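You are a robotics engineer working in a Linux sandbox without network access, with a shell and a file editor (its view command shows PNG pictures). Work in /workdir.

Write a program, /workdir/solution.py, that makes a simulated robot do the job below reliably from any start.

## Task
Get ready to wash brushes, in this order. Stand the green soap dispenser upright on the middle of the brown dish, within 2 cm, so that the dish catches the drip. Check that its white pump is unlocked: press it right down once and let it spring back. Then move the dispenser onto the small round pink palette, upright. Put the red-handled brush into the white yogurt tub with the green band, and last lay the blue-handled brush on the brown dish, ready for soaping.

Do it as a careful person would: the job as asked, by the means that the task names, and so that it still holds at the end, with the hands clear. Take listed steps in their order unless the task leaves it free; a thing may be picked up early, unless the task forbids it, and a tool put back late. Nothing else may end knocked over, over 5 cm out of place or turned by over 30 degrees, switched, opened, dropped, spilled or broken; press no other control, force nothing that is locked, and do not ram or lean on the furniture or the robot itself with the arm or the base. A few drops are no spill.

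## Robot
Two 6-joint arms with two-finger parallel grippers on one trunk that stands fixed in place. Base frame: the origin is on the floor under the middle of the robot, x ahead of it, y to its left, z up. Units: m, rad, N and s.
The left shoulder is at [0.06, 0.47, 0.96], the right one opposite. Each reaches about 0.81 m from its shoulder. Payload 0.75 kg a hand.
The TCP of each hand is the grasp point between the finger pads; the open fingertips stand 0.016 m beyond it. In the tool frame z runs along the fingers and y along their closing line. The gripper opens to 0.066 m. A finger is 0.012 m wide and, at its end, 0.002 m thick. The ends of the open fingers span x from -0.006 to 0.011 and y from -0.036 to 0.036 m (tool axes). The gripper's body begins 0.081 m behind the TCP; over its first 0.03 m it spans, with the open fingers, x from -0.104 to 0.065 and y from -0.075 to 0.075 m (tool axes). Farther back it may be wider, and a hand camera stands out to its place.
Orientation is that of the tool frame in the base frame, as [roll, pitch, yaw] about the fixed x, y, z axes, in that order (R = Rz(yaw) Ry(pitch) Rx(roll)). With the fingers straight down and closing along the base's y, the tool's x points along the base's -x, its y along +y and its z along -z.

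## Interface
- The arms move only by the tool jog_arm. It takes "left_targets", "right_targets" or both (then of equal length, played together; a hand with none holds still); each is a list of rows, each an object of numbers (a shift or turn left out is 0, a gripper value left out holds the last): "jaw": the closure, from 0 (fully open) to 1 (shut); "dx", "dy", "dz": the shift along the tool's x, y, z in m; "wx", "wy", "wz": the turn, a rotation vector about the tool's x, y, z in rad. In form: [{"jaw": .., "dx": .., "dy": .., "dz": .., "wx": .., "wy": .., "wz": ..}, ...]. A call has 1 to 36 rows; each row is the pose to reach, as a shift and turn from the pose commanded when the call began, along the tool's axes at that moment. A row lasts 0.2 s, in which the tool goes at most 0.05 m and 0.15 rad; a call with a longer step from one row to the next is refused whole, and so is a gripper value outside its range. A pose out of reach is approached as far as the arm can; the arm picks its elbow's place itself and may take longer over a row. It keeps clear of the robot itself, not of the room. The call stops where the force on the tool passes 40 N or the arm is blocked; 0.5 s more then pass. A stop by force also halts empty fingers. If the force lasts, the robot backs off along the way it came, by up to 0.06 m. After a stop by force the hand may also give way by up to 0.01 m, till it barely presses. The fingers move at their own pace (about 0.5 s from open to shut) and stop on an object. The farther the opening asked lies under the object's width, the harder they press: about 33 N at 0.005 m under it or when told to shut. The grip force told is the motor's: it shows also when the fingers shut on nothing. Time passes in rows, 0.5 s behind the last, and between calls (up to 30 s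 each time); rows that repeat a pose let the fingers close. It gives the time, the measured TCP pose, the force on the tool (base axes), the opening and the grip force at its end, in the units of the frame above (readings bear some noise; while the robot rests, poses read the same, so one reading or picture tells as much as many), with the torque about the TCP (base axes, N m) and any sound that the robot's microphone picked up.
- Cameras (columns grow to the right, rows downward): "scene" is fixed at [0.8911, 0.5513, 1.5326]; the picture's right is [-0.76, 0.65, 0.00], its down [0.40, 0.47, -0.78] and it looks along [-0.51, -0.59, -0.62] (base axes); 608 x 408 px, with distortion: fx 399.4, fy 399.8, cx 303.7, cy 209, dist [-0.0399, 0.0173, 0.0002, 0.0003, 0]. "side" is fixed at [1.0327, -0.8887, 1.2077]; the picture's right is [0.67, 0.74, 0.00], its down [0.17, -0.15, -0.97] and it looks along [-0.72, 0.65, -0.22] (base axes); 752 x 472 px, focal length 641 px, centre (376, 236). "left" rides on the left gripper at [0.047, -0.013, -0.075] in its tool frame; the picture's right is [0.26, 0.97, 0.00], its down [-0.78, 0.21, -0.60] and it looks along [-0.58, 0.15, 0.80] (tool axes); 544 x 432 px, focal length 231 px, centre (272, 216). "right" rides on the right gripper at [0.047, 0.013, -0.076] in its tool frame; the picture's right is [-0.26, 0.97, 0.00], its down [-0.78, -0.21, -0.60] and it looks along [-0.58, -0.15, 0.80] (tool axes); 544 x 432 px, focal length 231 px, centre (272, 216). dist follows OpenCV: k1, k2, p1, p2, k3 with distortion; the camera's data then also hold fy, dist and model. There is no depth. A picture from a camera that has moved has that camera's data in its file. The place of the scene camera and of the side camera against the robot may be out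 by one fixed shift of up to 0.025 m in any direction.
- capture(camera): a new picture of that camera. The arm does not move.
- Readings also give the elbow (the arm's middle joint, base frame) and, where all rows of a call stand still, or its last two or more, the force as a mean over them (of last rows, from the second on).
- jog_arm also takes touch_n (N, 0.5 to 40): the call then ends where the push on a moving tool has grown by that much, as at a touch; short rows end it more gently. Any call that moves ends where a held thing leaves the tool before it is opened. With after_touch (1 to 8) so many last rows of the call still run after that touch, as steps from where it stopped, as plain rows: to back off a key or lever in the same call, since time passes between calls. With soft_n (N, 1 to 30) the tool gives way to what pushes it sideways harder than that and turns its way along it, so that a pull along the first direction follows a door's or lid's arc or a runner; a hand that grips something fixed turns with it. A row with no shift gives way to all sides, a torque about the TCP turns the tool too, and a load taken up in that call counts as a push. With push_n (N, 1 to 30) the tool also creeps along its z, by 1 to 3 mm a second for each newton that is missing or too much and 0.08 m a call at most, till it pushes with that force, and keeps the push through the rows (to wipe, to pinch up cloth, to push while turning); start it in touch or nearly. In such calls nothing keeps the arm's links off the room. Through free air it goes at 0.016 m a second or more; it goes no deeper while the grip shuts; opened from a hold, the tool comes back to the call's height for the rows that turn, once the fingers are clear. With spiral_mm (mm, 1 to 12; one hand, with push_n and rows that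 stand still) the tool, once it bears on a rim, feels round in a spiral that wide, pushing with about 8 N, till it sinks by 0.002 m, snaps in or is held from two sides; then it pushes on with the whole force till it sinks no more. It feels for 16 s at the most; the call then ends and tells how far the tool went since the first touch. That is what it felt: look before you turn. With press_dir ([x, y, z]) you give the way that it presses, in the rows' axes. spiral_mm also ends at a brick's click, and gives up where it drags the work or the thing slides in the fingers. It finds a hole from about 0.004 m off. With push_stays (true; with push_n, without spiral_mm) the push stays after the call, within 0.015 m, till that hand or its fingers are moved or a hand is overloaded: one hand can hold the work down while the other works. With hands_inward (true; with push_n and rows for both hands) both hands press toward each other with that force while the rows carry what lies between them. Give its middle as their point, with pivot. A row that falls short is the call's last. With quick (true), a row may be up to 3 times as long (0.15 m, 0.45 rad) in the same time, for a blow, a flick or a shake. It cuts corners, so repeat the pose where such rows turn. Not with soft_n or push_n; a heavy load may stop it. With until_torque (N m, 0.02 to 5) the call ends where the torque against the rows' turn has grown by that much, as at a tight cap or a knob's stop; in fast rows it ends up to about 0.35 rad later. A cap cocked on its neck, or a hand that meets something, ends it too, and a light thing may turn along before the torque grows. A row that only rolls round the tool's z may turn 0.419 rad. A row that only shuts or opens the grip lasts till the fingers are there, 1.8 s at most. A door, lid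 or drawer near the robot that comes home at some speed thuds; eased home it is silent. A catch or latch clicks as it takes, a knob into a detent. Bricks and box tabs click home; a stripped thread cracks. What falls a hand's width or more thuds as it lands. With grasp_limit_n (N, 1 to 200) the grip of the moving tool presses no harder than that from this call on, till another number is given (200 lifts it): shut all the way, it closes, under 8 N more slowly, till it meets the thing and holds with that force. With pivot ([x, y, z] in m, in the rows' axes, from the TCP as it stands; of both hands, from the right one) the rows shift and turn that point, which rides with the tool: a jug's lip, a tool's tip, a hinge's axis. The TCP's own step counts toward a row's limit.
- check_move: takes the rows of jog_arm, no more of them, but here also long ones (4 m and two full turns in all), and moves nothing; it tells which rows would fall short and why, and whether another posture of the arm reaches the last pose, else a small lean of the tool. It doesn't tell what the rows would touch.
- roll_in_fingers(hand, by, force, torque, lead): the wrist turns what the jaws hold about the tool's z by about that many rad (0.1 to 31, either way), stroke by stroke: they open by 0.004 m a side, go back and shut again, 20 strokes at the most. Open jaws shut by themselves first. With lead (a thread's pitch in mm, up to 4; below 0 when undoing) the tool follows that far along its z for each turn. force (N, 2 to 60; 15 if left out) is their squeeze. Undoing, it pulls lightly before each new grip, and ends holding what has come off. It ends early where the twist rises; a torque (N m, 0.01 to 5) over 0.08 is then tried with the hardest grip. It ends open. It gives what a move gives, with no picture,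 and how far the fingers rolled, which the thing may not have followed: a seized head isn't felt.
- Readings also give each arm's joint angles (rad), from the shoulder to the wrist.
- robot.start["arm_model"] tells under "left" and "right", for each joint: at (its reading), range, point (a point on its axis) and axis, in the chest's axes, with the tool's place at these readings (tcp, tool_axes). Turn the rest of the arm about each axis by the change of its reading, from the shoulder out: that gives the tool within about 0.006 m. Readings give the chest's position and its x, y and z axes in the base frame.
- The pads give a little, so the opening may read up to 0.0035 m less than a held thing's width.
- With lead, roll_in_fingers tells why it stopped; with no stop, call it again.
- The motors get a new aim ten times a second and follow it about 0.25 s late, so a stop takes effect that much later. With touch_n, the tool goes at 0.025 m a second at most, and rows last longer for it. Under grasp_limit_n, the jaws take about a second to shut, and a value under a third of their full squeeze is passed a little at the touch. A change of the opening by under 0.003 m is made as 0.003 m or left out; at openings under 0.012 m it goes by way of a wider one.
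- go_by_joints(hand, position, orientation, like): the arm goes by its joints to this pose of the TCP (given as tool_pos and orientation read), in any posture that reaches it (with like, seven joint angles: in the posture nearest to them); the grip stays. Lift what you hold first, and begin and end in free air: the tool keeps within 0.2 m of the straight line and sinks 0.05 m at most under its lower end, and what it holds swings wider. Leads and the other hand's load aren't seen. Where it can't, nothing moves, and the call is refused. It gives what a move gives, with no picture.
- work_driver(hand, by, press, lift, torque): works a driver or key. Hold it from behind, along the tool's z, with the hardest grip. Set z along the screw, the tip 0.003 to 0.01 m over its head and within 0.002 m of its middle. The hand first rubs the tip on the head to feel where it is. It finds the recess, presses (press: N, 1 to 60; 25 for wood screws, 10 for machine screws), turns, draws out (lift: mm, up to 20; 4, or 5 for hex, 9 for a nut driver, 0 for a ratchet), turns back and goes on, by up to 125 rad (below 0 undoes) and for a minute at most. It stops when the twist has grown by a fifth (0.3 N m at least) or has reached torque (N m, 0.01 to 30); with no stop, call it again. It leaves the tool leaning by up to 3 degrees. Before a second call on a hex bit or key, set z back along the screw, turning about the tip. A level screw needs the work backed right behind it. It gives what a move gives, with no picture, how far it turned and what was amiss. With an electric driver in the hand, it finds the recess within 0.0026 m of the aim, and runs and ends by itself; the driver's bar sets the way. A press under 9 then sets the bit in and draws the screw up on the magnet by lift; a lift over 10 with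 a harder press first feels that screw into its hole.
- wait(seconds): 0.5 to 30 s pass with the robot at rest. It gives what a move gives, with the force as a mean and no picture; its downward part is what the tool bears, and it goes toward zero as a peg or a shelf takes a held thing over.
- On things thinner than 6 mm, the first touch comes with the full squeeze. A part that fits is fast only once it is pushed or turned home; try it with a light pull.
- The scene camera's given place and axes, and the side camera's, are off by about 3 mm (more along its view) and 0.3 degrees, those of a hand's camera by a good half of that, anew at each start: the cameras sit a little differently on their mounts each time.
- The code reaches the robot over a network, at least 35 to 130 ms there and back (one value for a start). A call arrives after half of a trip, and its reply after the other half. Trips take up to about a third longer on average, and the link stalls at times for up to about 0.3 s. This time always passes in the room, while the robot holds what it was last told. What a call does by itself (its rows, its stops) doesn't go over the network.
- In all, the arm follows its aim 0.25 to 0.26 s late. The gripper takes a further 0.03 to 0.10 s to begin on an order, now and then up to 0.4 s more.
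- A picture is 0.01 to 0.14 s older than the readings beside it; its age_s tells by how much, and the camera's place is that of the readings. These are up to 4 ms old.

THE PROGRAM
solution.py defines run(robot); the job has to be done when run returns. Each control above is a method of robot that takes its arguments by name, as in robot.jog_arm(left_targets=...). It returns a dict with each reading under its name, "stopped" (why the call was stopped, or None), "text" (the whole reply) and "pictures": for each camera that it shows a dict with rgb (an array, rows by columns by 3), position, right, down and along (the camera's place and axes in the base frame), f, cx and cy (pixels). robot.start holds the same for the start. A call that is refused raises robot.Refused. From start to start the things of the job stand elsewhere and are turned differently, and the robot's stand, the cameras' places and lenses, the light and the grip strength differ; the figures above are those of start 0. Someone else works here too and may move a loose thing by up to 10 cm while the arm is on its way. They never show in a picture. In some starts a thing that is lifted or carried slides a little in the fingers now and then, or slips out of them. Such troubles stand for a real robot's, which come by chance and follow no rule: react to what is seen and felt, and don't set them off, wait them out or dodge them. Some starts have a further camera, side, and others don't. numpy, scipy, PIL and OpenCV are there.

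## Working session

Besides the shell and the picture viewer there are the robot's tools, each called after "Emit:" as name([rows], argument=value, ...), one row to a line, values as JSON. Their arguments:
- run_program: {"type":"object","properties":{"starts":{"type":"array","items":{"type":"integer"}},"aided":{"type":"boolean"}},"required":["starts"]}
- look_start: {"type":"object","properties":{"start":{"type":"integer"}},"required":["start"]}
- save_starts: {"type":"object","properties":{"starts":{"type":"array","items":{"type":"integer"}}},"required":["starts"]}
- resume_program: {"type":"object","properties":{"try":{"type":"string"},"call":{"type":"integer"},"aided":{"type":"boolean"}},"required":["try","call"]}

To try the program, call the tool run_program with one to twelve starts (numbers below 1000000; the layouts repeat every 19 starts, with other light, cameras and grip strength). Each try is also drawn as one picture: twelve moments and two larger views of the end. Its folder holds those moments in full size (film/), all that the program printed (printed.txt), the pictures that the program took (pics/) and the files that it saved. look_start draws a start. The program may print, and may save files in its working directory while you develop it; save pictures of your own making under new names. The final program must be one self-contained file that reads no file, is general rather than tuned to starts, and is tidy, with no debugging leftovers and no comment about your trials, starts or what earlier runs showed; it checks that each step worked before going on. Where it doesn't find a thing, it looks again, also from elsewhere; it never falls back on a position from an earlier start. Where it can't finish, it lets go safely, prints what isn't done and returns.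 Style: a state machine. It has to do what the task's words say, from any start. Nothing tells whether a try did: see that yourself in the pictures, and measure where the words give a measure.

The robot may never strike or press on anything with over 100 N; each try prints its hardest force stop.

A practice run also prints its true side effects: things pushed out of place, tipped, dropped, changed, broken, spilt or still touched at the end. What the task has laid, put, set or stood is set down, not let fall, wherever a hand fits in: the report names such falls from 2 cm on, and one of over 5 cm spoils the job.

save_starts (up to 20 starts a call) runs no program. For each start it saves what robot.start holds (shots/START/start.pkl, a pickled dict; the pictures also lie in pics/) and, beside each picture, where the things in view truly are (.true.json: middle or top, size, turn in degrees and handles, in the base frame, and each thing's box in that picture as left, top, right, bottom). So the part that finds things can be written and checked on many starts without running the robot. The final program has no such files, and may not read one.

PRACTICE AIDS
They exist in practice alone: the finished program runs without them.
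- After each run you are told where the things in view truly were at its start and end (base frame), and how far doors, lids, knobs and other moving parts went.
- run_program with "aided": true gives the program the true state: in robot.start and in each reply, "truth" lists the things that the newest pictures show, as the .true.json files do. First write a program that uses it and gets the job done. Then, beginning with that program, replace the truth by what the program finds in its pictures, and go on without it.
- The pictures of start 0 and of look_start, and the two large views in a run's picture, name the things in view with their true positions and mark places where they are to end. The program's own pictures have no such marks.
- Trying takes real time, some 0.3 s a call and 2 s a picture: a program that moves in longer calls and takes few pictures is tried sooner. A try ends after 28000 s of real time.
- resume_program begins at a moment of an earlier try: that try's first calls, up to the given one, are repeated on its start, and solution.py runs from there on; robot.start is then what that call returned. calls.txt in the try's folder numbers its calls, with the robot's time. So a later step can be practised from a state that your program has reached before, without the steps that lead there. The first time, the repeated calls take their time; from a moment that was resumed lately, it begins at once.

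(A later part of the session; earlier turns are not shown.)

```bash
cd /workdir/dev; cat parts/p3*.py
```

```text
# ---------------------------------------------------------------- moving the arms

class Link:
    """The robot's controls and its latest readings."""

    def __init__(self, robot):
        self.robot, self.readings = robot, dict(robot.start)

    def call(self, control, **arguments):
        reply = getattr(self.robot, control)(**arguments)
        self.readings.update(reply)
        return reply


class Arm:
    """Drives one arm along paths of joint readings, leading each joint by what friction and sag take."""

    MAX_ROWS = 36
    LEARNING_RATE = np.array([0.2, 0.5, 0.4, 0.15, 0.3, 0.15])
    SHOULDER_LEADS = (-0.0038, -0.002)                              # further lead for each N m of the links' weight
    STIFFNESS = np.array([200, 195, 420, 70, 100, 50])              # N m for each rad of lead

    def __init__(self, link, hand):
        self.link, self.hand = link, hand
        self.kinematics = Kinematics(link.readings['arm_model'][hand], link.readings['chest position'])
        self.command, self.command_known = self.read_tool(), False
        # How far the command has to lead each joint when it moves down (first row) or up its range.
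        self.leads = np.array([[-2.5, -11, -15, -2.5, -5, -3], [2.5, 10, 2, 2, 1.5, 3]]) / 1000
        self.rising = np.ones(6, int)
        self.load = 0.0                                             # the upward force that the tool is to exert
        self.side = np.sign(self.kinematics.shoulder[1])
        self.rest = np.array([-0.3 * self.side, -0.3, 1.6, 0, 1.5, 0])

    def reading(self, name):
        return self.link.readings[f'{self.hand}_{name}']

    def read_tool(self):
        return pose(Rotation.from_euler('xyz', self.reading('orientation')).as_matrix(), self.reading('tool_pos'))

    @property
    def q(self):
        return self.kinematics.ideal_joints(self.read_tool(), self.reading('joint angles')[5] < 0)

    @property
    def tool(self):
        return self.kinematics.tool(self.q)

    @property
    def width(self):
        return self.reading('grip_width')

    def body(self):
        return self.kinematics.body(self.q, self.width)

    def send(self, commands, widths=()):
        """Jog through commanded tool frames, split into as many rows and calls as they need.

        widths are the openings of the fingers in the first rows; the last one stays.
        """
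        jaws = [{'jaw': float(np.clip(1 - width / OPENING, 0, 1))} for width in widths] or [{}]
        frames = [self.command]
        for command in commands:
            last = frames[-1]
            step = gap(last, command)
            count = int(max(norm(step[:3]) / 0.048, norm(step[3:]) / 0.135)) + 1
            frames += [nudged(last, step * k / count) for k in range(1, count)] + [command]
        del frames[0]
        while frames:
            steps = [gap(np.eye(4), inverse(self.command) @ frame) for frame in frames[:self.MAX_ROWS]]
            rows = [dict(zip(('dx', 'dy', 'dz', 'wx', 'wy', 'wz'), step.tolist()), **jaws[min(k, len(jaws) - 1)])
                    for k, step in enumerate(itertools.takewhile(lambda s: norm(s[3:]) < 1.5, steps))]
            reply = self.link.call('jog_arm', **{f'{self.hand}_targets': rows})
            self.command, frames, jaws = frames[len(rows) - 1], frames[len(rows):], jaws[-1:]
            if reply['stopped'] or 'out of reach' in reply['text']:
                self.command, self.command_known = self.read_tool(), False
                reason = reply['stopped'] or 'out of reach'
                raise (ForceStop if 'force on the tool' in reason else Setback)(reason)

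    def _command_for(self, q):
        lead = self.leads[self.rising, range(6)] + self.load * self.kinematics.levers(q) / self.STIFFNESS
        lead[1] += self.SHOULDER_LEADS[self.rising[1]] * self.kinematics.loads(q)[0]
        return self.kinematics.chain(q + lead)[2]

    def synchronise(self):
        """Give the arm an absolute command for where it is, so that later relative ones are exact."""
        command = self._command_for(self.q)
        self.link.call('go_by_joints', hand=self.hand, position=command[:3, 3].tolist(),
                       orientation=Rotation.from_matrix(command[:3, :3]).as_euler('xyz').tolist(),
                       like=list(self.reading('joint angles')))
        self.command, self.command_known = command, True

    def follow(self, path, pace=0.03, learn=True, width=None):
        """Move through joint readings, at most at pace (m a row). Only moves in free air may learn the leads.

        With the elbow nearly straight, friction alone reads as a large force and may stop the arm:
        it then goes on, as long as it gets further.
        """
        for attempts_left in reversed(range(10)):
            before = self.q
            try:
                self._glide(path, pace, width)
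                break
            except ForceStop:
                if not attempts_left or self.q[2] > 1.2 or np.abs(self.q - before).max() < 0.003:
                    raise
                path, pace = path[min(norm(path - self.q).argmin() + 1, len(path) - 1):], min(pace, 0.02)
        if learn:
            self.leads[self.rising, range(6)] += np.clip(path[-1] - self.q, -0.012, 0.012) * self.LEARNING_RATE
            self.leads.sort(axis=0)

    def _glide(self, path, pace, width):
        if not self.command_known:
            self.synchronise()
        start = self.q
        path = np.vstack([start, path])
        frames = [self.kinematics.chain(q)[2] for q in path]
        steps = np.array([gap(a, b) for a, b in zip(frames, frames[1:])])
        lengths = np.max([norm(steps[:, :3]), 0.25 * norm(steps[:, 3:]), 0.15 * np.abs(np.diff(path, axis=0)).max(1),
                          0.5 * np.abs(np.diff(path[:, 2])) * ramp(path[1:, 2], 1.3, 0.9)], 0)
        covered = np.r_[0, np.cumsum(lengths + 1e-6)]
        for count in range(2, 1000):
            speeds = np.minimum(1, np.minimum(np.arange(count) + 0.7, np.arange(count)[::-1] + 0.4) / 3)
            if speeds.sum() * pace >= covered[-1]:
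                break
        rows = np.transpose([np.interp(np.cumsum(speeds) / speeds.sum() * covered[-1], covered, q) for q in path.T])
        commands, turning_point = [], start
        for q in rows:
            self.rising = np.where(np.abs(q - turning_point) > 0.001, q > turning_point, self.rising)
            turning_point = np.where(self.rising, np.maximum(q, turning_point), np.minimum(q, turning_point))
            commands.append(self._command_for(q))
        self.send(commands, [] if width is None else [width])

    def line(self, tool, pace=0.012, **options):
        """Move the tool straight to a frame."""
        path = self.kinematics.line(self.tool, tool)
        if path is None:
            raise Setback(f'the {self.hand} arm has no straight way')
        self.follow(path[1:], pace, **options)

    def settle(self, tool, tolerance=0.0015, **options):
        """Move straight to a frame, and correct what is left sideways."""
        self.line(tool, **options)
        for _ in range(3):
            miss = gap(self.tool, tool)
            if norm(miss[:2]) < tolerance and abs(miss[2]) < 2 * tolerance and norm(miss[3:]) < 8 * tolerance:
                return
            self.line(tool)

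    def bear_down(self, tool, force):
        """Go on downward toward a frame with a force. The joints keep the leads of the way down."""
        self.load = -force
        self.send([self._command_for(self.kinematics.joints(tool))] * 2)

    def ease_off(self):
        """Rise a little while the fingertips bear on something: there they would jam as they shut."""
        for _ in range(4):
            if self.reading('ft_force')[2] > 11:
                self.line(shifted(self.tool, 0.0012 * UP), learn=False)

    def grip(self, width, squeeze=False):
        """Bring the fingers gently to an opening, and then shut them hard if they are to squeeze."""
        widths = [*np.linspace(self.width, width, int(abs(width - self.width) / 0.008) + 2)[1:]] + [0 if squeeze else width] * 3
        self.send([self.command] * len(widths), widths)
```

```bash
cd /workdir/dev; cat parts/p4*.py
```

```text
# ---------------------------------------------------------------- models of the things

def rings(*levels, count=40, power=2.0):
    """Points on level rings, each given as (height, radius) or (height, radius in x, radius in y)."""
    x, y = (np.sign(t) * np.abs(t) ** (2 / power) for t in (np.cos(around(count)), np.sin(around(count))))
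    return np.vstack([np.c_[level[1] * x, level[-1] * y, np.full(count, level[0])] for level in levels])


def rod(*sections, power=2.0):
    """Points on cross-sections along x, each given as (x, half width, half height)."""
    return rings(*sections, count=16, power=power)[:, [2, 0, 1]]


def outline(parts, frame, view):
    """Points along the visible edges of convex parts: places, pixels, outward normals and the part of each."""
    hulls, found = [], []
    for points, _ in parts:
        points = apply(frame, points)
        points = points[(points - view.frame[:3, 3]) @ view.frame[:3, 2] > 0.015]
        if len(points) < 8:
            return None
        pixels = view.project(points)
        corners = cv2.convexHull(pixels.astype(np.float32), returnPoints=False).ravel()
        corners = np.r_[corners, corners[0]]
        sides = np.diff(pixels[corners], axis=0)
        normals = sides[:, ::-1] * [1, -1] / (norm(sides)[:, None] + 1e-9)
        hulls.append((pixels[corners[:-1]], normals, norm(points.mean(0) - view.frame[:3, 3])))
        lengths = np.r_[0, np.cumsum(norm(sides))]
        count = int(np.clip(lengths[-1] / 2.5, 8, 110))
        at = np.interp((np.arange(count) + 0.5) / count * lengths[-1], lengths, np.arange(len(lengths)))
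        side = np.minimum(at.astype(int), len(sides) - 1)
        share = (at - side)[:, None]
        found.append((points[corners[side]] * (1 - share) + points[corners[side + 1]] * share, normals[side]))
    places, normals = (np.vstack(column) for column in zip(*found))
    owner = np.repeat(np.arange(len(parts)), [len(f[0]) for f in found])
    pixels = view.project(places)
    keep = view.shows(pixels + 3 * normals) & view.shows(pixels - 3 * normals)
    keep &= np.array([bool(colours) for _, colours in parts])[owner]
    for k, (corners, sides, distance) in enumerate(hulls):
        inside = (((pixels + normals)[:, None] - corners) * sides).sum(-1).max(1) < 0
        hides = np.array([j != k and (distance < hulls[j][2] or parts[j][1][:1] == parts[k][1][:1])
                          for j in range(len(parts))])
        keep &= ~(inside & hides[owner])
    return (places[keep], pixels[keep], normals[keep], owner[keep]) if keep.sum() > 5 else None


def find_edges(parts, view, pixels, normals, owner, reach):
    """For each outline point: how far out the picture's edge lies, how sure that is, and if it is clear of the robot."""
    steps = np.arange(-np.ceil(reach) - 3, np.ceil(reach) + 3.1, 0.5)
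    line = pixels[:, None] + steps[:, None] * normals[:, None]
    profile = view.sample(view.rgb, line)
    slope = norm(profile[:, 7:-5] - profile[:, 5:-7])
    match = np.zeros_like(slope)
    for k in np.unique(owner):
        mine = [view.match(colour, line[owner == k]) for colour in parts[k][1]]
        inner = np.array([np.maximum(m[:, 2:-10], m[:, 4:-8]) for m in mine])
        outer = np.array([(m[:, 10:-2] + m[:, 12:]) / 2 for m in mine])
        match[owner == k] = (inner * (1 - outer)).max(0) * (1 - 0.6 * outer.max(0))
    match *= ramp(slope, 4, 12)
    merit = match * slope * np.exp(-0.7 * (steps[6:-6] / reach) ** 2)
    merit[:, 1:-1] *= (slope[:, 1:-1] >= slope[:, :-2]) & (slope[:, 1:-1] >= slope[:, 2:])
    best, rows = merit[:, 1:-1].argmax(1) + 1, np.arange(len(merit))
    before, peak, after = (slope[rows, best + k] for k in (-1, 0, 1))
    offsets = steps[6:-6][best] + 0.25 * np.clip((before - after) / (before + after - 2 * peak - 1e-6), -1, 1)
    robot = view.match('robot', line)
    sure = match[rows, best] * (merit[rows, best] > 0) * (1 - 0.7 * robot[rows, best + 11])
    return offsets, sure, robot[:, len(steps) // 2 - 3] < 0.5


Fit = collections.namedtuple('Fit', 'frame grade')


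def prefer(fit, rival):
    """A fit, unless its rival is clearly better."""
    return rival if rival.grade > fit.grade + 0.08 else fit


class Thing:
    """A thing of the job: its shape for seeing and for keeping clear, and where it was last seen."""

    GOOD_GRADE = 0.62                                   # enough where the thing is expected
    SURE_GRADE = 0.75                                   # needed anywhere else
    SHARP_GRADE = 0.9                                   # needed to correct a known place by a little
    SLID = (0.02, 0.02, 0.001, 0.005, 0.005, 0.2)       # slack of a fit for a thing that rests level
    LOOSE = (0.02, 0.02, 0.006, 0.08, 0.08, 0.2)        # and for one that may lean
    name = ''
    parts = ()                  # convex point sets with their colours; those without any only hide others
    probes = ()                 # for the search: (points, colours, weight[, cap])
    solids = ()                 # upright prisms with round ends: (middle x, half length, radius, bottom, top)
    hollow = None               # (radius, floor) of the room inside
    wall = None                 # (radius, height) of what hides other things
    rests = (np.eye(4),)        # the ways it may rest on something level
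    leanings = ()               # and against something low
    turns = 1                   # how many headings to try in a search

    def __init__(self, others):
        self.others = others
        self.frame, self.seen = None, False
        self.decoys = np.zeros(CELLS.shape[:2], bool)       # where the table itself has the thing's colour

    @property
    def place(self):
        return self.frame[:3, 3]

    def skin(self):
        return np.vstack([rings((z, radius), count=8) + (x, 0, 0) for middle, half, radius, bottom, top in self.solids
                          for x in np.linspace(middle - half, middle + half, int(half / 0.012) + 1)
                          for z in np.linspace(bottom, top, int((top - bottom) / 0.04) + 2)])

    def distance(self, points):
        """From each point to the thing's surface."""
        x, y, z = np.moveaxis(apply(inverse(self.frame), points), -1, 0)
        gaps = np.array([(np.hypot(np.maximum(np.abs(x - middle) - half, 0), y) - radius,
                          np.maximum(bottom - z, z - top)) for middle, half, radius, bottom, top in self.solids])
        outer = (np.linalg.norm(np.maximum(gaps, 0), axis=1) + np.minimum(gaps.max(1), 0)).min(0)
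        if self.hollow:
            return np.maximum(outer, np.minimum(self.hollow[0] - np.hypot(x, y), z - self.hollow[1]))
        return outer

    def hidden(self, points, view):
        """Which points lie behind the wall of another thing."""
        hidden = np.zeros(points.shape[:-1], bool)
        sight = view.frame[:3, 3] - points
        for other in self.others:
            if other is not self and other.wall and other.frame is not None and other.frame[2, 2] > 0.9:
                radius, height = other.wall
                start = points - other.place
                level = sight[..., :2] * np.clip((height - start[..., 2:]) / np.maximum(sight[..., 2:], 1e-4), 0, 1)
                start = start[..., :2]
                nearest = np.clip(-(start * level).sum(-1) / (norm(level) ** 2 + 1e-9), 0, 1)[..., None]
                hidden |= (norm(start + nearest * level) < radius) & (np.maximum(norm(start), norm(start + level)) > radius)
        return hidden

    def visible(self, points, view):
        """The pixels of points, and how far each is in plain sight."""
        pixels = view.project(points)
        return pixels, (view.shows(pixels) & ~self.hidden(points, view)) * (1 - view.match('robot', pixels))

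    def sightings(self, frame, views):
        """How many pictures would show the thing in a pose."""
        return sum(self.visible(apply(frame, self.probes[0][0])[None], view)[1].mean() for view in views)

    def likeness(self, frames, views, probes=None):
        """For each of many poses, how well the colours in the pictures fit the thing."""
        if len(frames) > 2000:
            return np.concatenate([self.likeness(half, views, probes) for half in np.array_split(frames, 2)])
        total = np.zeros(len(frames))
        for points, colours, weight, *cap in probes or self.probes:
            places = points @ frames[:, :3, :3].transpose(0, 2, 1) + frames[:, None, :3, 3]
            matched, seen = 0.0, 0.0
            for view in views:
                pixels, visible = self.visible(places, view)
                match = np.max([view.match(colour, pixels) for colour in colours], axis=0)
                matched, seen = matched + (match * visible).mean(1), seen + visible.mean(1)
            total += np.minimum(weight * matched / np.maximum(seen, 0.5), min(cap, default=1))
        return total

    def fit_outline(self, parts, guess, views, slack, about=None):
        """The pose near a guess that best explains the edges, and the share of the outline that was found.

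        slack is how far the pose may shift and turn, in the axes of about or else in the base axes.
        """
        about = pose(place=guess[:3, 3]) if about is None else about
        motion = np.kron(np.eye(2), about[:3, :3].T)
        motion[:3, 3:] = about[:3, :3].T @ np.cross(np.eye(3), about[:3, 3] - guess[:3, 3]).T
        frame, prior = guess, motion.T @ np.diag(np.asarray(slack) ** -2.0) @ motion
        for reach in (0.014, 0.008, 0.004, 0.002, 0.002):
            normal, pull, found, looked = prior.copy(), prior @ gap(frame, guess), 0.0, 0.06
            for view in views:
                edge = outline(parts, frame, view)
                if edge is None:
                    continue
                places, pixels, normals, owner = edge
                scale = view.focal[0] / np.median((places - view.frame[:3, 3]) @ view.frame[:3, 2])
                span = np.clip(reach * scale, 2.5, 45)
                offsets, sure, shown = find_edges(parts, view, pixels, normals, owner, span)
                shown &= ~self.hidden(places, view)
                by_shift = ((view.project(places + np.eye(3)[:, None] * 1e-4) - pixels) * normals).sum(-1).T / 1e-4
                rows = np.hstack([by_shift, np.cross(places - frame[:3, 3], by_shift)])
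                noise = np.hypot(0.5, 0.0005 * scale)
                weight = sure * shown / (1 + (offsets / max(span / 3, noise)) ** 2) / noise ** 2
                weight *= min(0.5, 15 / (sure[shown].sum() + 1))
                normal += rows.T @ (rows * weight[:, None])
                pull += rows.T @ (offsets * weight)
                found += ((sure > 0.15) & (np.abs(offsets) < 2.5 * noise) & shown).sum() / (shown.sum() + 40)
                looked += shown.sum() / (shown.sum() + 40)
            frame = nudged(frame, np.linalg.solve(normal, pull))
        return frame, found / looked

    def fit(self, guess, views, slack, about=None):
        """The pose near a guess, with a grade for how well it fits (about 1 when well)."""
        frame, share = self.fit_outline(self.parts, guess, views, slack, about)
        return Fit(frame, 0.6 * share + 0.6 * self.likeness(frame[None], views)[0])

    def bed(self, spots):
        """The height of what the thing would rest on at spots of the table."""
        return np.full(len(spots), TABLE_Z)

    def at_rest(self, frame):
        """The nearest pose in which the thing rests level."""
        level = pose(rot_z(heading(frame[:, 0])), np.r_[frame[:2, 3], self.bed(frame[None, :2, 3])])
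        return min((level @ rest for rest in self.rests), key=lambda rest: apart(rest, frame, 0.1))

    def fit_resting(self, guess, views):
        frame, grade = self.fit(self.at_rest(guess), views, self.SLID)
        return Fit(self.at_rest(frame), grade)

    def best_fit(self, frames, views, fit):
        """The best fit from the few of many poses that look most like the thing."""
        scores = self.likeness(frames, views) if len(frames) else np.zeros(0)
        guesses = []
        for k in np.argsort(-scores)[:600]:
            if len(guesses) < 5 and scores[k] > 0.3 and all(apart(frames[k], guess, 0.05) > 0.025 for guess in guesses):
                guesses.append(frames[k])
        return max((fit(guess, views) for guess in guesses), key=lambda found: found.grade, default=Fit(None, 0))

    def candidates(self, views):
        """Poses on the table at which the thing's main colour shows."""
        spots = np.mgrid[AREA[0] + 0.05:AREA[1] - 0.1:0.008, AREA[2] + 0.05:AREA[3] - 0.05:0.008].reshape(2, -1).T
        spots = np.c_[spots, self.bed(spots)]
        middle, found = self.probes[0][0].mean(0), []
        for rest in (*self.rests, *self.leanings):
            rest = shifted(rest, -apply(rest, middle) * [1, 1, 0])
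            frames = np.tile(rest, (len(spots), 1, 1))
            frames[:, :3, 3] += spots
            key = [(middle[None], self.probes[0][1], 1)] if self.turns > 1 else self.probes[:1]
            likely = spots[self.likeness(frames, views, key) > 0.3]
            for yaw in around(self.turns):
                found.append(np.tile(pose(rot_z(yaw)) @ rest, (len(likely), 1, 1)))
                found[-1][:, :3, 3] += likely
        return np.concatenate(found)

    def search(self, views, within):
        """The best fit within a distance of where the thing was; in doubt, it has not been turned round."""
        frames = self.candidates(views)
        if self.frame is None:
            return self.best_fit(frames, views, self.fit_resting)
        frames = frames[norm(frames[:, :2, 3] - self.place[:2]) < within]
        alike = frames[:, :3, 0] @ self.frame[:3, 0] > 0
        return prefer(*(self.best_fit(frames[chosen], views, self.fit_resting) for chosen in (alike, ~alike)))

    def has_left(self, frame, tolerance=0.015):
        return apart(frame, self.frame, 0.04 if self.turns > 1 else 0) > tolerance

    def adopt(self, fit):
        self.seen = fit.grade >= self.GOOD_GRADE
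        if self.seen:
            self.frame = fit.frame

    def find(self, views, within=0.13):
        """Look for the thing where it was; if that place is in sight and the thing is not surely there, round about."""
        fit, in_sight = Fit(None, 0), True
        if self.frame is not None:
            fit = self.fit_resting(self.frame, views)
            if self.has_left(fit.frame):
                fit = fit if fit.grade >= self.SURE_GRADE else Fit(None, 0)
            elif fit.grade < self.SHARP_GRADE:
                fit = Fit(self.frame, fit.grade)
            in_sight = self.sightings(self.frame, views) > 0.5
        if fit.grade < self.SURE_GRADE and (in_sight or not self.seen):
            other = self.search(views, within)
            if other.grade >= self.SURE_GRADE:
                fit = prefer(fit, other)
        self.adopt(fit)


# The tool's pose in the frame of the thing. A makeshift grasp is used only where no other will do.
Grasp = collections.namedtuple('Grasp', 'tool cost makeshift')


class Load(Thing):
    """A thing that gets carried."""

    SHARP_GRADE = Thing.GOOD_GRADE
    width, opening, weight = 0.0, OPENING, 0.0      # at the grasp; of the fingers before it; in N
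    grasps = ()

    def width_at(self, point):
        return self.width

    def fills(self, arm):
        """Whether the fingers have stopped at the width that the thing has where they are."""
        return -0.006 < arm.width - self.width_at(apply(inverse(self.frame), arm.tool[:3, 3])) < 0.004

    def bed_on(self, base):
        return base.FLOOR

    def bed(self, spots):
        bases = [other for other in self.others if not isinstance(other, Load) and other.frame is not None]
        return super().bed(spots) + sum(self.bed_on(base) * (norm(spots - base.place[:2]) < 0.04) for base in bases)

    def fit_resting(self, guess, views):
        leaning = self.fit(guess, views, self.LOOSE)
        return prefer(super().fit_resting(leaning.frame, views), leaning)

    def find_in_hand(self, views, tool):
        """Look for the thing between the fingers, where it may have slid or swung."""
        fit_held = functools.partial(self.fit, slack=(0.01, 0.002, 0.01, 0.02, 0.15, 0.02), about=tool)
        fit = fit_held(self.frame, views)
        if fit.grade < self.SURE_GRADE:
            hold, slides = inverse(tool) @ self.frame, np.linspace(-0.04, 0.04, 11)
            frames = [tool @ pose(rot_y(swing), (x, 0, z)) @ hold
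                      for swing in np.linspace(-1.2, 1.2, 31) for x in slides for z in slides]
            fit = prefer(fit, self.best_fit(np.array(frames), views, fit_held))
        self.adopt(fit)


class Dish(Thing):
    name = 'brown dish'
    SURE_GRADE = 0.9
    FLOOR, RIM = 0.007, 0.026
    SHADES = ('brown', 'umber')
    parts = [(rings((.0235, .0647)), SHADES)]
    probes = [(rings((.023, .054), (.023, .035), count=14), SHADES, 0.85),
              (rings((.02, .085), count=16), SHADES, -0.7), (rings((.02, .085), count=16), ('wood',), 0.25)]
    solids = [(0, 0, .065, 0, RIM)]
    hollow = (.052, .016)


class Palette(Thing):
    name = 'pink palette'
    FLOOR = RIM = 0.012
    parts = [(rings((0, .043), (.0115, .05)), ('pink',))]
    probes = [(rings((.01, .044), (.01, .03), count=12), ('pink',), 1), (rings((.01, .065), count=12), ('pink',), -1)]
    solids = [(0, 0, .05, 0, RIM)]


class Tub(Thing):
    name = 'yogurt tub'
    FLOOR, RIM = 0.004, 0.128
    parts = [(rings((.004, .0445), (.022, .0458)), ('olive',)), (rings((.121, .056), (.127, .056)), ('white',)),
             (rings((.024, .049), (.118, .052)), ())]
    probes = [(rings((RIM, .047), (RIM, .03), count=12), ('grey',), 0.7), (rings((RIM, .072), count=16), ('grey',), -0.3),
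              (rings((.08, .02), count=6), ('green',), -0.7), (rings((.013, .045), count=24), ('olive',), 1.4, 0.45)]
    solids = [(0, 0, .056, 0, RIM)]
    hollow = (.046, FLOOR)
    wall = (.054, RIM)


class Dispenser(Load):
    """Its frame stands on the middle of its base, with x along the spout."""

    name = 'soap dispenser'
    COLLAR, TOP, STROKE = 0.1247, 0.165, 0.013
    width, opening, weight = 0.031, OPENING, 3.0
    parts = [(np.vstack([rings((0, .0335, .0205), (.001, .0355, .0225), (.006, .0378, .0246), (.02, .0385, .0253),
                               (.0703, .038, .0249), (.0803, .0358, .0226), power=2.7),
                         rings((.0903, .0283, .0186), power=2.35), rings((.1003, .0186, .0155), (.108, .012))]),
              ('green', 'white')),
             (rings((.105, .012), (.1176, .012), count=24), ('green',)),
             (rings((.1176, width / 2), (.1318, width / 2), count=24), ('white',)),
             (np.array([(x, side * y, z) for z in (.1553, .1633) for side in (1, -1)
                        for x, y in ((-.011, .0065), (-.007, .011), (.0075, .011), (.038, .0045))]), ('white',))]
    probes = [(rings((.08, .028, .016), (.095, .014, .01), count=8), ('green',), 0.55),
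              (rings((.015, .03, .017), (.045, .03, .017), count=8), ('green', 'white'), 0.25),
              (np.array([(0, 0, COLLAR), (0, 0, .16), (.015, 0, .16), (.03, 0, .16)]), ('white',), 0.25),
              (np.array([(-.022, 0, .16), (-.032, 0, .16)]), ('white',), -0.06),
              (rings((.07, .055, .043), count=12), ('green',), -0.15)]
    solids = [(0, .014, .025, 0, .085), (0, .01, .019, .085, .1), (0, 0, .016, .1, .135), (.015, .015, .01, .153, TOP)]
    wall = (.035, .1)
    rests = [np.eye(4)] + [pose(rot_x(side * np.pi / 2), (0, 0, .025)) for side in (1, -1)]
    turns = 24

    def fit_resting(self, guess, views):
        """To a single camera, a standing dispenser looks much like one that lies farther off."""
        frame, grade = super().fit_resting(guess, views)
        return Fit(frame, grade - 0.3 * (frame[2, 2] < 0.7 and self.sightings(frame, views) < 1.5))

    def pump_is_up(self, views):
        halfway = self.frame @ pose(place=-self.STROKE / 2 * UP)
        head, _ = self.fit_outline(self.parts[-1:], halfway, views, (0.001, 0.001, 0.01, 0.005, 0.005, 0.1))
        return head[2, 3] > halfway[2, 3] - 0.001

    def grasps(self):
        """By the collar, from every side on which the fingers miss the spout. Level fingers pass under it.

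        Fingers that point toward the head, from a flat side, serve a dispenser that has fallen over.
        """
        sides = [(pitch, yaw, cost) for pitch, widest, cost in ((0, 165, 1), (10, 105, 0), (20, 90, 0), (30, 75, 0), (42, 60, 0))
                 for yaw in [*range(-widest, widest + 1, 15), 180]]
        sides += [(pitch, side * yaw, 1) for pitch in (-12, -24, -36) for yaw in (70, 90, 110) for side in (1, -1)]
        return [Grasp(pose(pointing(yaw * DEG, pitch * DEG), self.COLLAR * UP),
                      cost + abs(pitch - 20) / 50 + max(0, abs(yaw) - 90) / 100, pitch < 0) for pitch, yaw, cost in sides]


class Brush(Load):
    """Its frame lies at its middle, with x toward the bristles."""

    SURE_GRADE = 0.88
    HALF, RADIUS = 0.1, 0.006
    FERRULE, FERRULE_WIDTH = 0.042, 0.023           # from this x on, the fingers meet the ferrule
    width, opening, weight = 0.013, 0.036, 0.0
    solids = [(-.025, .069, .007, -RADIUS, RADIUS), (.075, .013, .013, -RADIUS, RADIUS)]
    rests = [pose(place=(0, 0, RADIUS))]
    leanings = [pose(rot_y(side * 10 * DEG), (0, 0, .023)) for side in (1, -1)]
    turns = 72

    def __init__(self, others, colour):
        def line(start, end, count, y=0.0):
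            return np.linspace((start, y, 0), (end, y, 0), count)

        super().__init__(others)
        self.name, self.colour = f'{colour} brush', colour
        self.parts = [(rod((-self.HALF, .0057, .005), (.05, .0073, .0057), power=2.6), (colour,)),
                      (rod((.05, .011, .004), (.071, .0118, .0038), power=8), ('white',))]
        self.probes = [(line(-.092, .042, 12), (colour,), 0.8), (line(.057, .065, 2), ('white',), 0.25),
                       (np.vstack([line(-.09, .04, 6, y) for y in (-.017, .017)]), (colour,), -0.4),
                       (line(.06, .095, 4), (colour,), -0.5), (line(-.13, -.112, 2), (colour,), -0.15)]

    def width_at(self, point):
        return self.FERRULE_WIDTH if point[0] > self.FERRULE else self.width

    def bed_on(self, base):
        return base.RIM

    def map_decoys(self, views):
        """Note where else the handle's colour shows, as on a strip of tape."""
        sights = [self.visible(CELLS, view) for view in views]
        votes = sum((view.match(self.colour, pixels) - 0.4) * visible for view, (pixels, visible) in zip(views, sights))
        self.decoys |= ndimage.binary_dilation((votes > 0) & (self.distance(CELLS) > 0.015))

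    def fit_resting(self, guess, views):
        """A handle that lies all along in front of decoys is doubted."""
        frame, grade = super().fit_resting(guess, views)
        handle, masked, seen = apply(frame, self.probes[0][0])[None], 0.0, 1e-6
        for view in views:
            pixels, visible = self.visible(handle, view)
            masked += (look_up(self.decoys, view.at_height(view.rays(pixels), TABLE_Z)) * visible).sum()
            seen += visible.sum()
        return Fit(frame, grade - 0.3 * ramp(masked / seen, 0.6, 0.9))

    def grasps(self):
        """Across the handle or, at need, the ferrule: from above, leaning along the brush.

        The fingertips end just short of its under side, or beyond it where there is room.
        """
        found = []
        for x, yaw, pitch, depth in itertools.product((-.087, -.07, -.035, -.015, 0, .025, .061), (0, np.pi),
                                                      (46, 56, 66, 78, 90, 102), (0.005, 0.012)):
            axes = pointing(yaw, pitch * DEG)
            lowest = min(axes[2] @ (corner, 0, FINGERTIP[2]) for corner in FINGER_END)
            found.append(Grasp(pose(axes, (x, 0, 0) - (depth + lowest) / axes[2, 2] * axes[:, 2]),
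                               150 * x ** 2 + ((pitch - 88) / 35) ** 2 - 100 * depth, x > self.FERRULE or pitch < 50))
        return found
```

```bash
cd /workdir/dev; cat parts/p5*.py
```

```text
# ---------------------------------------------------------------- planning

class Room:
    """What the arms have to keep clear of: the table, the things of the job and whatever else stands there."""

    LEVELS = 25                 # the height of the tallest clutter, in cells

    def __init__(self, things):
        self.things = things
        self.table = np.zeros(CELLS.shape[:2], bool)
        self.clutter = np.zeros(self.table.shape + (2 * self.LEVELS,), bool)
        self.clutter_gap = np.ones(self.clutter.shape)

    @staticmethod
    def votes(points, views, mask_of):
        """In how many pictures each point lies within a mask."""
        pixels = [view.project(points) for view in views]
        return np.sum([view.shows(at) & (view.sample(mask_of(view), at) > 0.5) for view, at in zip(views, pixels)], 0)

    def map_clutter(self, views):
        """Find the table's extent, and where something unknown hides it from every camera."""
        bare = self.votes(CELLS, views, lambda view: view.bare)
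        in_sight = self.votes(CELLS, views, lambda view: np.uint8(view.colours['robot'] < 128)) > 1
        self.table = np.outer(np.maximum.accumulate((bare > 1).mean(1) > 0.2), (bare > 0).mean(0) > 0.15)
        inner = ndimage.binary_erosion(self.table, np.ones((5, 13)))
        unknown = np.all([thing.distance(CELLS) > 0.015 for thing in self.things], 0)
        covered = ndimage.binary_opening(inner & in_sight & unknown & (bare == 0), np.ones((3, 3)))
        self.clutter[covered, :self.LEVELS] = True
        self.carve(views)

    def carve(self, views):
        """Space is free from where a camera has seen bare table through it upward."""
        covered = self.clutter.any(-1)
        if covered.any():
            columns = CELLS[covered][:, None] + np.arange(self.LEVELS)[:, None] * CELL * UP
            self.clutter[covered, :self.LEVELS] &= np.cumsum(self.votes(columns, views, lambda view: view.bare), axis=1) == 0
        self.clutter_gap[:] = (ndimage.distance_transform_edt(~self.clutter) - 1.5) * CELL if self.clutter.any() else 1

    def gaps(self, points, ignored=()):
        """From each point to the nearest thing that stands on the table."""
        return np.min([look_up(self.clutter_gap, points)] +
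                      [thing.distance(points) for thing in self.things if thing not in ignored and thing.frame is not None], 0)

    def clearance(self, spheres, ignored=()):
        """The least free room round each set of spheres. Fingertips may just reach the table."""
        points = spheres[..., :3]
        return (np.minimum(self.gaps(points, ignored), points[..., 2] - TABLE_Z + 0.006) - spheres[..., 3]).min(-1)

    def lift(self, spheres, ignored):
        """How far spheres have to rise to be free."""
        height = 0.0
        while height < 0.5 and (lack := -self.clearance(spheres + (0, 0, height, 0), ignored)) > 0:
            height += max(lack, 0.004) + 1e-4
        return height

    def has_space(self, thing, frame, margin=0.025):
        skin = apply(frame, thing.skin)
        return (look_up(self.table, skin - (0.02, 0, 0)).all() and look_up(thing.decoys, skin).mean() < 0.4
                and self.gaps(skin, [thing]).min() > margin)


Goal = collections.namedtuple('Goal', 'frame cost')
Plan = collections.namedtuple('Plan', 'arm grasp approach carry goal retreat')


class Planner:
    """Chooses arms, grasps and paths. Paths are arrays of joint readings."""

    # Joint range kept for corrections after a closer look, from the best choice (elbow well bent) to the last resort.
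    AMPLE, FAIR, SCANT = np.array([.2, .2, .65, .2, .2, .2]), 0.17, 0.06
    STAND_OFF = 0.07

    def __init__(self, arms, room):
        self.arms, self.room = arms, room
        self.failed = []                                    # plans whose grasp did not work in the present step

    def clearance(self, arm, path, width, ignored=()):
        """For each posture, the least free room to the table, the things and the other arm."""
        bodies = np.array([arm.kinematics.body(q, width) for q in path])
        other = self.arms[OTHER[arm.hand]].body()
        return np.minimum(self.room.clearance(bodies, ignored), [self.between(body, other) - 0.02 for body in bodies])

    @staticmethod
    def between(spheres, others):
        return (cdist(spheres[:, :3], others[:, :3]) - spheres[:, 3:] - others[:, 3]).min()

    @staticmethod
    def strain(arm, q):
        return 2 * np.exp(-arm.kinematics.margins(q) / 0.25).sum() + 20 * max(0, 1.1 - q[2]) ** 2

    def doubt(self, arm, grasp):
        return 1.5 * sum(plan.arm is arm and apart(plan.grasp, grasp, 0.05) < 0.02 for plan in self.failed)

    def transit(self, arm, goal):
        """A free path for the empty hand, or None."""
        def raised(q, angle):
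            return q - (0, angle, 0, 0, 0, 0)

        start, fallback = arm.q, None
        routes = [[]] + [[raised(start, a), raised(goal, b)] for a, b in ((.12, .12), (0, .3), (.3, 0), (.3, .3), (.5, .5))]
        for route in routes + [[raised(start, 0.3), arm.rest, raised(goal, 0.3)], [arm.rest]]:
            stops = [start, *route, goal]
            path = np.vstack([np.linspace(a, b, int(np.abs((b - a) * [1, 1, 1, .4, .4, .25]).max() / 0.04) + 2)
                              for a, b in zip(stops, stops[1:])])
            room = self.clearance(arm, path, OPENING)
            way = np.r_[0, np.cumsum(norm(np.diff([arm.kinematics.tool(q)[:3, 3] for q in path], axis=0)))]
            wanted = np.minimum(0.025, np.minimum(room[0] + 0.15 * way, room[-1] + 0.15 * (way[-1] - way)) - 0.004)
            if (room >= wanted).all():
                return path
            if fallback is None and (room >= np.minimum(wanted, 0.005)).all():
                fallback = path
        return fallback

    def way_out(self, arm, tool, width, thing, reserve):
        """The straight path back from a tool frame at a thing, and its cost; or None."""
        path = arm.kinematics.line(tool, shifted(tool, -self.STAND_OFF * tool[:3, 2]), reserve)
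        if path is None or (arm.kinematics.margins(path[0]) < reserve).any():
            return None
        bodies = np.array([arm.kinematics.body(q, width) for q in path])
        if self.room.clearance(bodies, [thing]).min() < (0 if np.any(reserve) else -0.003):
            return None
        room = (self.room.gaps(bodies[..., :3], [thing]) - bodies[..., 3]).min()
        return path, max(self.strain(arm, q) for q in path) + 1.5 * ramp(room, 0.015, 0)

    def carry(self, arm, thing, grasp, start, end, reserve):
        """A low path that takes the held thing from one posture to just above another, and its cost."""
        kinematics, hold = arm.kinematics, inverse(grasp)
        first, last = kinematics.tool(start), kinematics.tool(end)
        skin = apply(hold, thing.skin)
        spheres = np.vstack([np.c_[skin, 0.012 + 0.05 * norm(skin)], hand_spheres(thing.width) + (0, 0, 0, 0.005)])

        def lift(tool):
            return self.room.lift(np.c_[apply(tool, spheres[:, :3]), spheres[:, 3]], [thing])

        # What lies against something tall is first drawn away from it.
        aside = min([np.zeros(3), *rings((0, 0.03), count=8)], key=lambda shift: lift(shifted(first, shift)) + 2 * norm(shift))
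        origin = first[:3, 3] + aside
        across = last[:3, 3] - origin
        shares = np.linspace(0, 1, int(max(norm(across) / 0.02, np.abs(end - start).max() / 0.12)) + 2)
        options = []
        for bow in (0, 0.07, -0.07, 0.15, -0.15):
            tools = []
            for share in shares:
                axes = kinematics.tool(start + share * (end - start))[:3, :3]
                upward = axes @ (first[2, :3] + share * (last[2, :3] - first[2, :3]))
                hinge = np.cross(upward, UP)
                tool = pose(rot_of(hinge / (norm(hinge) + 1e-9) * np.arctan2(norm(hinge), upward[2])) @ axes,
                            origin + share * across + bow * np.sin(np.pi * share) * rot_z(heading(across))[:, 1])
                tool[2, 3] -= apply(tool, skin)[:, 2].min() - TABLE_Z
                tools.append(shifted(tool, lift(tool) * UP))
            tools = np.array(tools)
            heights = np.array([apply(tool, skin)[:, 2].min() for tool in tools])
            rows_apart = np.abs(np.subtract.outer(range(len(tools)), range(len(tools))))
            tools[:, 2, 3] += (heights - 0.015 * np.maximum(rows_apart - 1, 0)).max(1) - heights
            rise, over = kinematics.line(first, tools[0]), kinematics.track(tools, np.maximum(reserve - 0.08, 0))
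            if rise is not None and over is not None and kinematics.line(tools[-1], last) is not None:
                climb = max(0, heights.max() - max(heights[0], heights[-1]) - 0.02)
                options.append((20 * climb + 2 * abs(bow) + max(self.strain(arm, q) for q in over), np.vstack([rise, over])))
                if climb < 0.02:
                    break
        return min(options, key=lambda option: option[0], default=(np.inf, None))

    def pickups(self, thing, frame, reserve, makeshift=False):
        """The ways to take a thing that lies at a frame, as (cost, arm, grasp, approach)."""
        found = []
        for arm, grasp in itertools.product(self.arms.values(), thing.grasps):
            if grasp.makeshift <= makeshift and (way := self.way_out(arm, frame @ grasp.tool, thing.opening, thing, reserve)):
                found.append((grasp.cost + way[1] + self.doubt(arm, grasp.tool), arm, grasp.tool, way[0][::-1]))
        return found

    def delivery(self, thing, pickups, goals, reserve):
        """The best plan that joins one of the pickups to one of the goals, or None."""
        options = []
        for (cost, arm, grasp, approach), goal in itertools.product(pickups, goals):
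            q = arm.kinematics.joints(goal.frame @ grasp)
            if (arm.kinematics.margins(q) >= reserve).all():
                cost += goal.cost + 0.15 * np.abs(q - approach[-1]).sum()
                options.append((cost + self.strain(arm, q), cost, Plan(arm, grasp, approach, None, goal.frame, None)))
        reachable = []
        for _, cost, plan in sorted(options, key=lambda option: option[0]):
            if way := self.way_out(plan.arm, plan.goal @ plan.grasp, thing.opening, thing, reserve):
                reachable.append((cost + way[1], plan._replace(retreat=way[0])))
            if len(reachable) == 40:
                break
        complete = []
        for cost, plan in sorted(reachable, key=lambda option: option[0]):
            extra, carry = self.carry(plan.arm, thing, plan.grasp, plan.approach[-1], plan.retreat[0], reserve)
            if carry is not None:
                complete.append((cost + extra, plan._replace(carry=carry)))
            if len(complete) == 12 or extra < 1:
                break
        return min(complete, key=lambda option: option[0], default=(0, None))[1]

    def free_spots(self, thing, near):
        """For each free place on the table, nearest first, the goals that set the thing down there, upright or as it is."""
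        spots = np.mgrid[0.34:0.7:0.04, -0.4:0.41:0.04, TABLE_Z:TABLE_Z + 1].reshape(3, -1).T
        rests = [thing.rests[0]] + [rest for rest in thing.rests[1:] if rest[2, :3] @ thing.frame[2, :3] > 0.7]
        for spot in spots[np.argsort(norm(spots[:, :2] - near[:2]))]:
            frames = [pose(rot_z(yaw), spot) @ rest for yaw in around(12) for rest in rests]
            if goals := [Goal(frame, 0) for frame in frames if self.room.has_space(thing, frame)]:
                yield goals

    def stopover(self, thing, pickups, goals, reserve):
        """A plan that sets the thing down where a second grasp, by either hand, can take it to a goal."""
        if not pickups or not any(self.pickups(thing, goal.frame, reserve + 0.03) for goal in goals):
            return None
        for spot in itertools.islice(self.free_spots(thing, np.array([0.42, 0.3 * thing.place[1]])), 30):
            onward = []
            for frame, _ in spot:
                again = self.pickups(thing, frame, reserve + 0.03)
                if len(again) > 2 and self.delivery(thing, again, goals, reserve + 0.03):
                    onward.append(Goal(frame, 5 / len(again)))
            if plan := self.delivery(thing, pickups, onward, reserve):
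                return plan
        return None

    def transfer(self, thing, goals):
        """A plan that brings the thing to a goal or on its way there, and whether it goes all the way."""
        for reserve, makeshift in ((self.AMPLE, False), (self.FAIR, False), (self.FAIR, True), (self.SCANT, True)):
            pickups = self.pickups(thing, thing.frame, reserve, makeshift)
            if plan := self.delivery(thing, pickups, goals, reserve):
                return plan, True
            if plan := self.stopover(thing, pickups, goals, reserve):
                return plan, False
        raise Setback(f'no way was found to move the {thing.name}')

    def press(self, dispenser):
        """The best plan that sets shut fingertips on the pump."""
        options = []
        for arm, yaw, pitch in itertools.product(self.arms.values(), around(24), (20, 30, 40, 50)):
            grasp = pose(pointing(yaw, pitch * DEG), dispenser.TOP * UP) @ pose(place=-FINGERTIP)
            pressed = arm.kinematics.joints(shifted(dispenser.frame @ grasp, -0.05 * UP))
            way = self.way_out(arm, shifted(dispenser.frame @ grasp, 0.012 * UP), 0, dispenser, self.SCANT)
            if way and arm.kinematics.margins(pressed).min() > self.SCANT:
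                give = np.abs(arm.kinematics.levers(pressed) / arm.STIFFNESS)[3:].sum()
                cramped = ramp(arm.kinematics.margins(np.vstack([pressed, way[0]])).min(), 0.35, 0)
                options.append((way[1] + abs(pitch - 30) / 40 + 300 * give + 5 * cramped + self.doubt(arm, grasp),
                                Plan(arm, grasp, way[0][::-1], way[0][:1], dispenser.frame, way[0])))
        if not options:
            raise Setback('no way was found to press the pump')
        return min(options, key=lambda option: option[0])[1]

    def lookout(self, plan, target, elsewhere=False):
        """A path for the idle arm to where it sees a point of the other's work without being in its way."""
        arm = self.arms[OTHER[plan.arm.hand]]
        sweep = np.vstack([plan.arm.kinematics.body(q, 0)[-30:] for q in np.vstack([plan.approach, plan.carry, plan.retreat])[::2]])
        working = plan.arm.kinematics.body(plan.carry[-1], 0)
        facing = heading(target - arm.kinematics.shoulder)
        for distance, turn, pitch in itertools.product((0.32, 0.4, 0.5), (0, 25, -25, 50, -50), (40, 28, 55)):
            sight = pointing(facing + turn * DEG, pitch * DEG)[:, 2]
            tool = pose(pointing(facing + turn * DEG, (pitch + 18) * DEG), target - distance * sight) @ pose(place=-CAMERA)
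            if elsewhere and apart(tool, arm.tool, 0) < 0.1:
                continue
            q = arm.kinematics.joints(tool)
            ray = np.c_[target - np.linspace(0.08, distance, 12)[:, None] * sight, np.full(12, 0.02)]
            if (arm.kinematics.margins(q).min() > self.FAIR and self.clearance(arm, [q], OPENING)[0] > 0.04
                    and self.between(arm.kinematics.body(q, OPENING), sweep) > 0.07
                    and min(self.between(ray, working), self.room.clearance(ray)) > 0
                    and (path := self.transit(arm, q)) is not None):
                return path
        return self.transit(arm, arm.rest)
```

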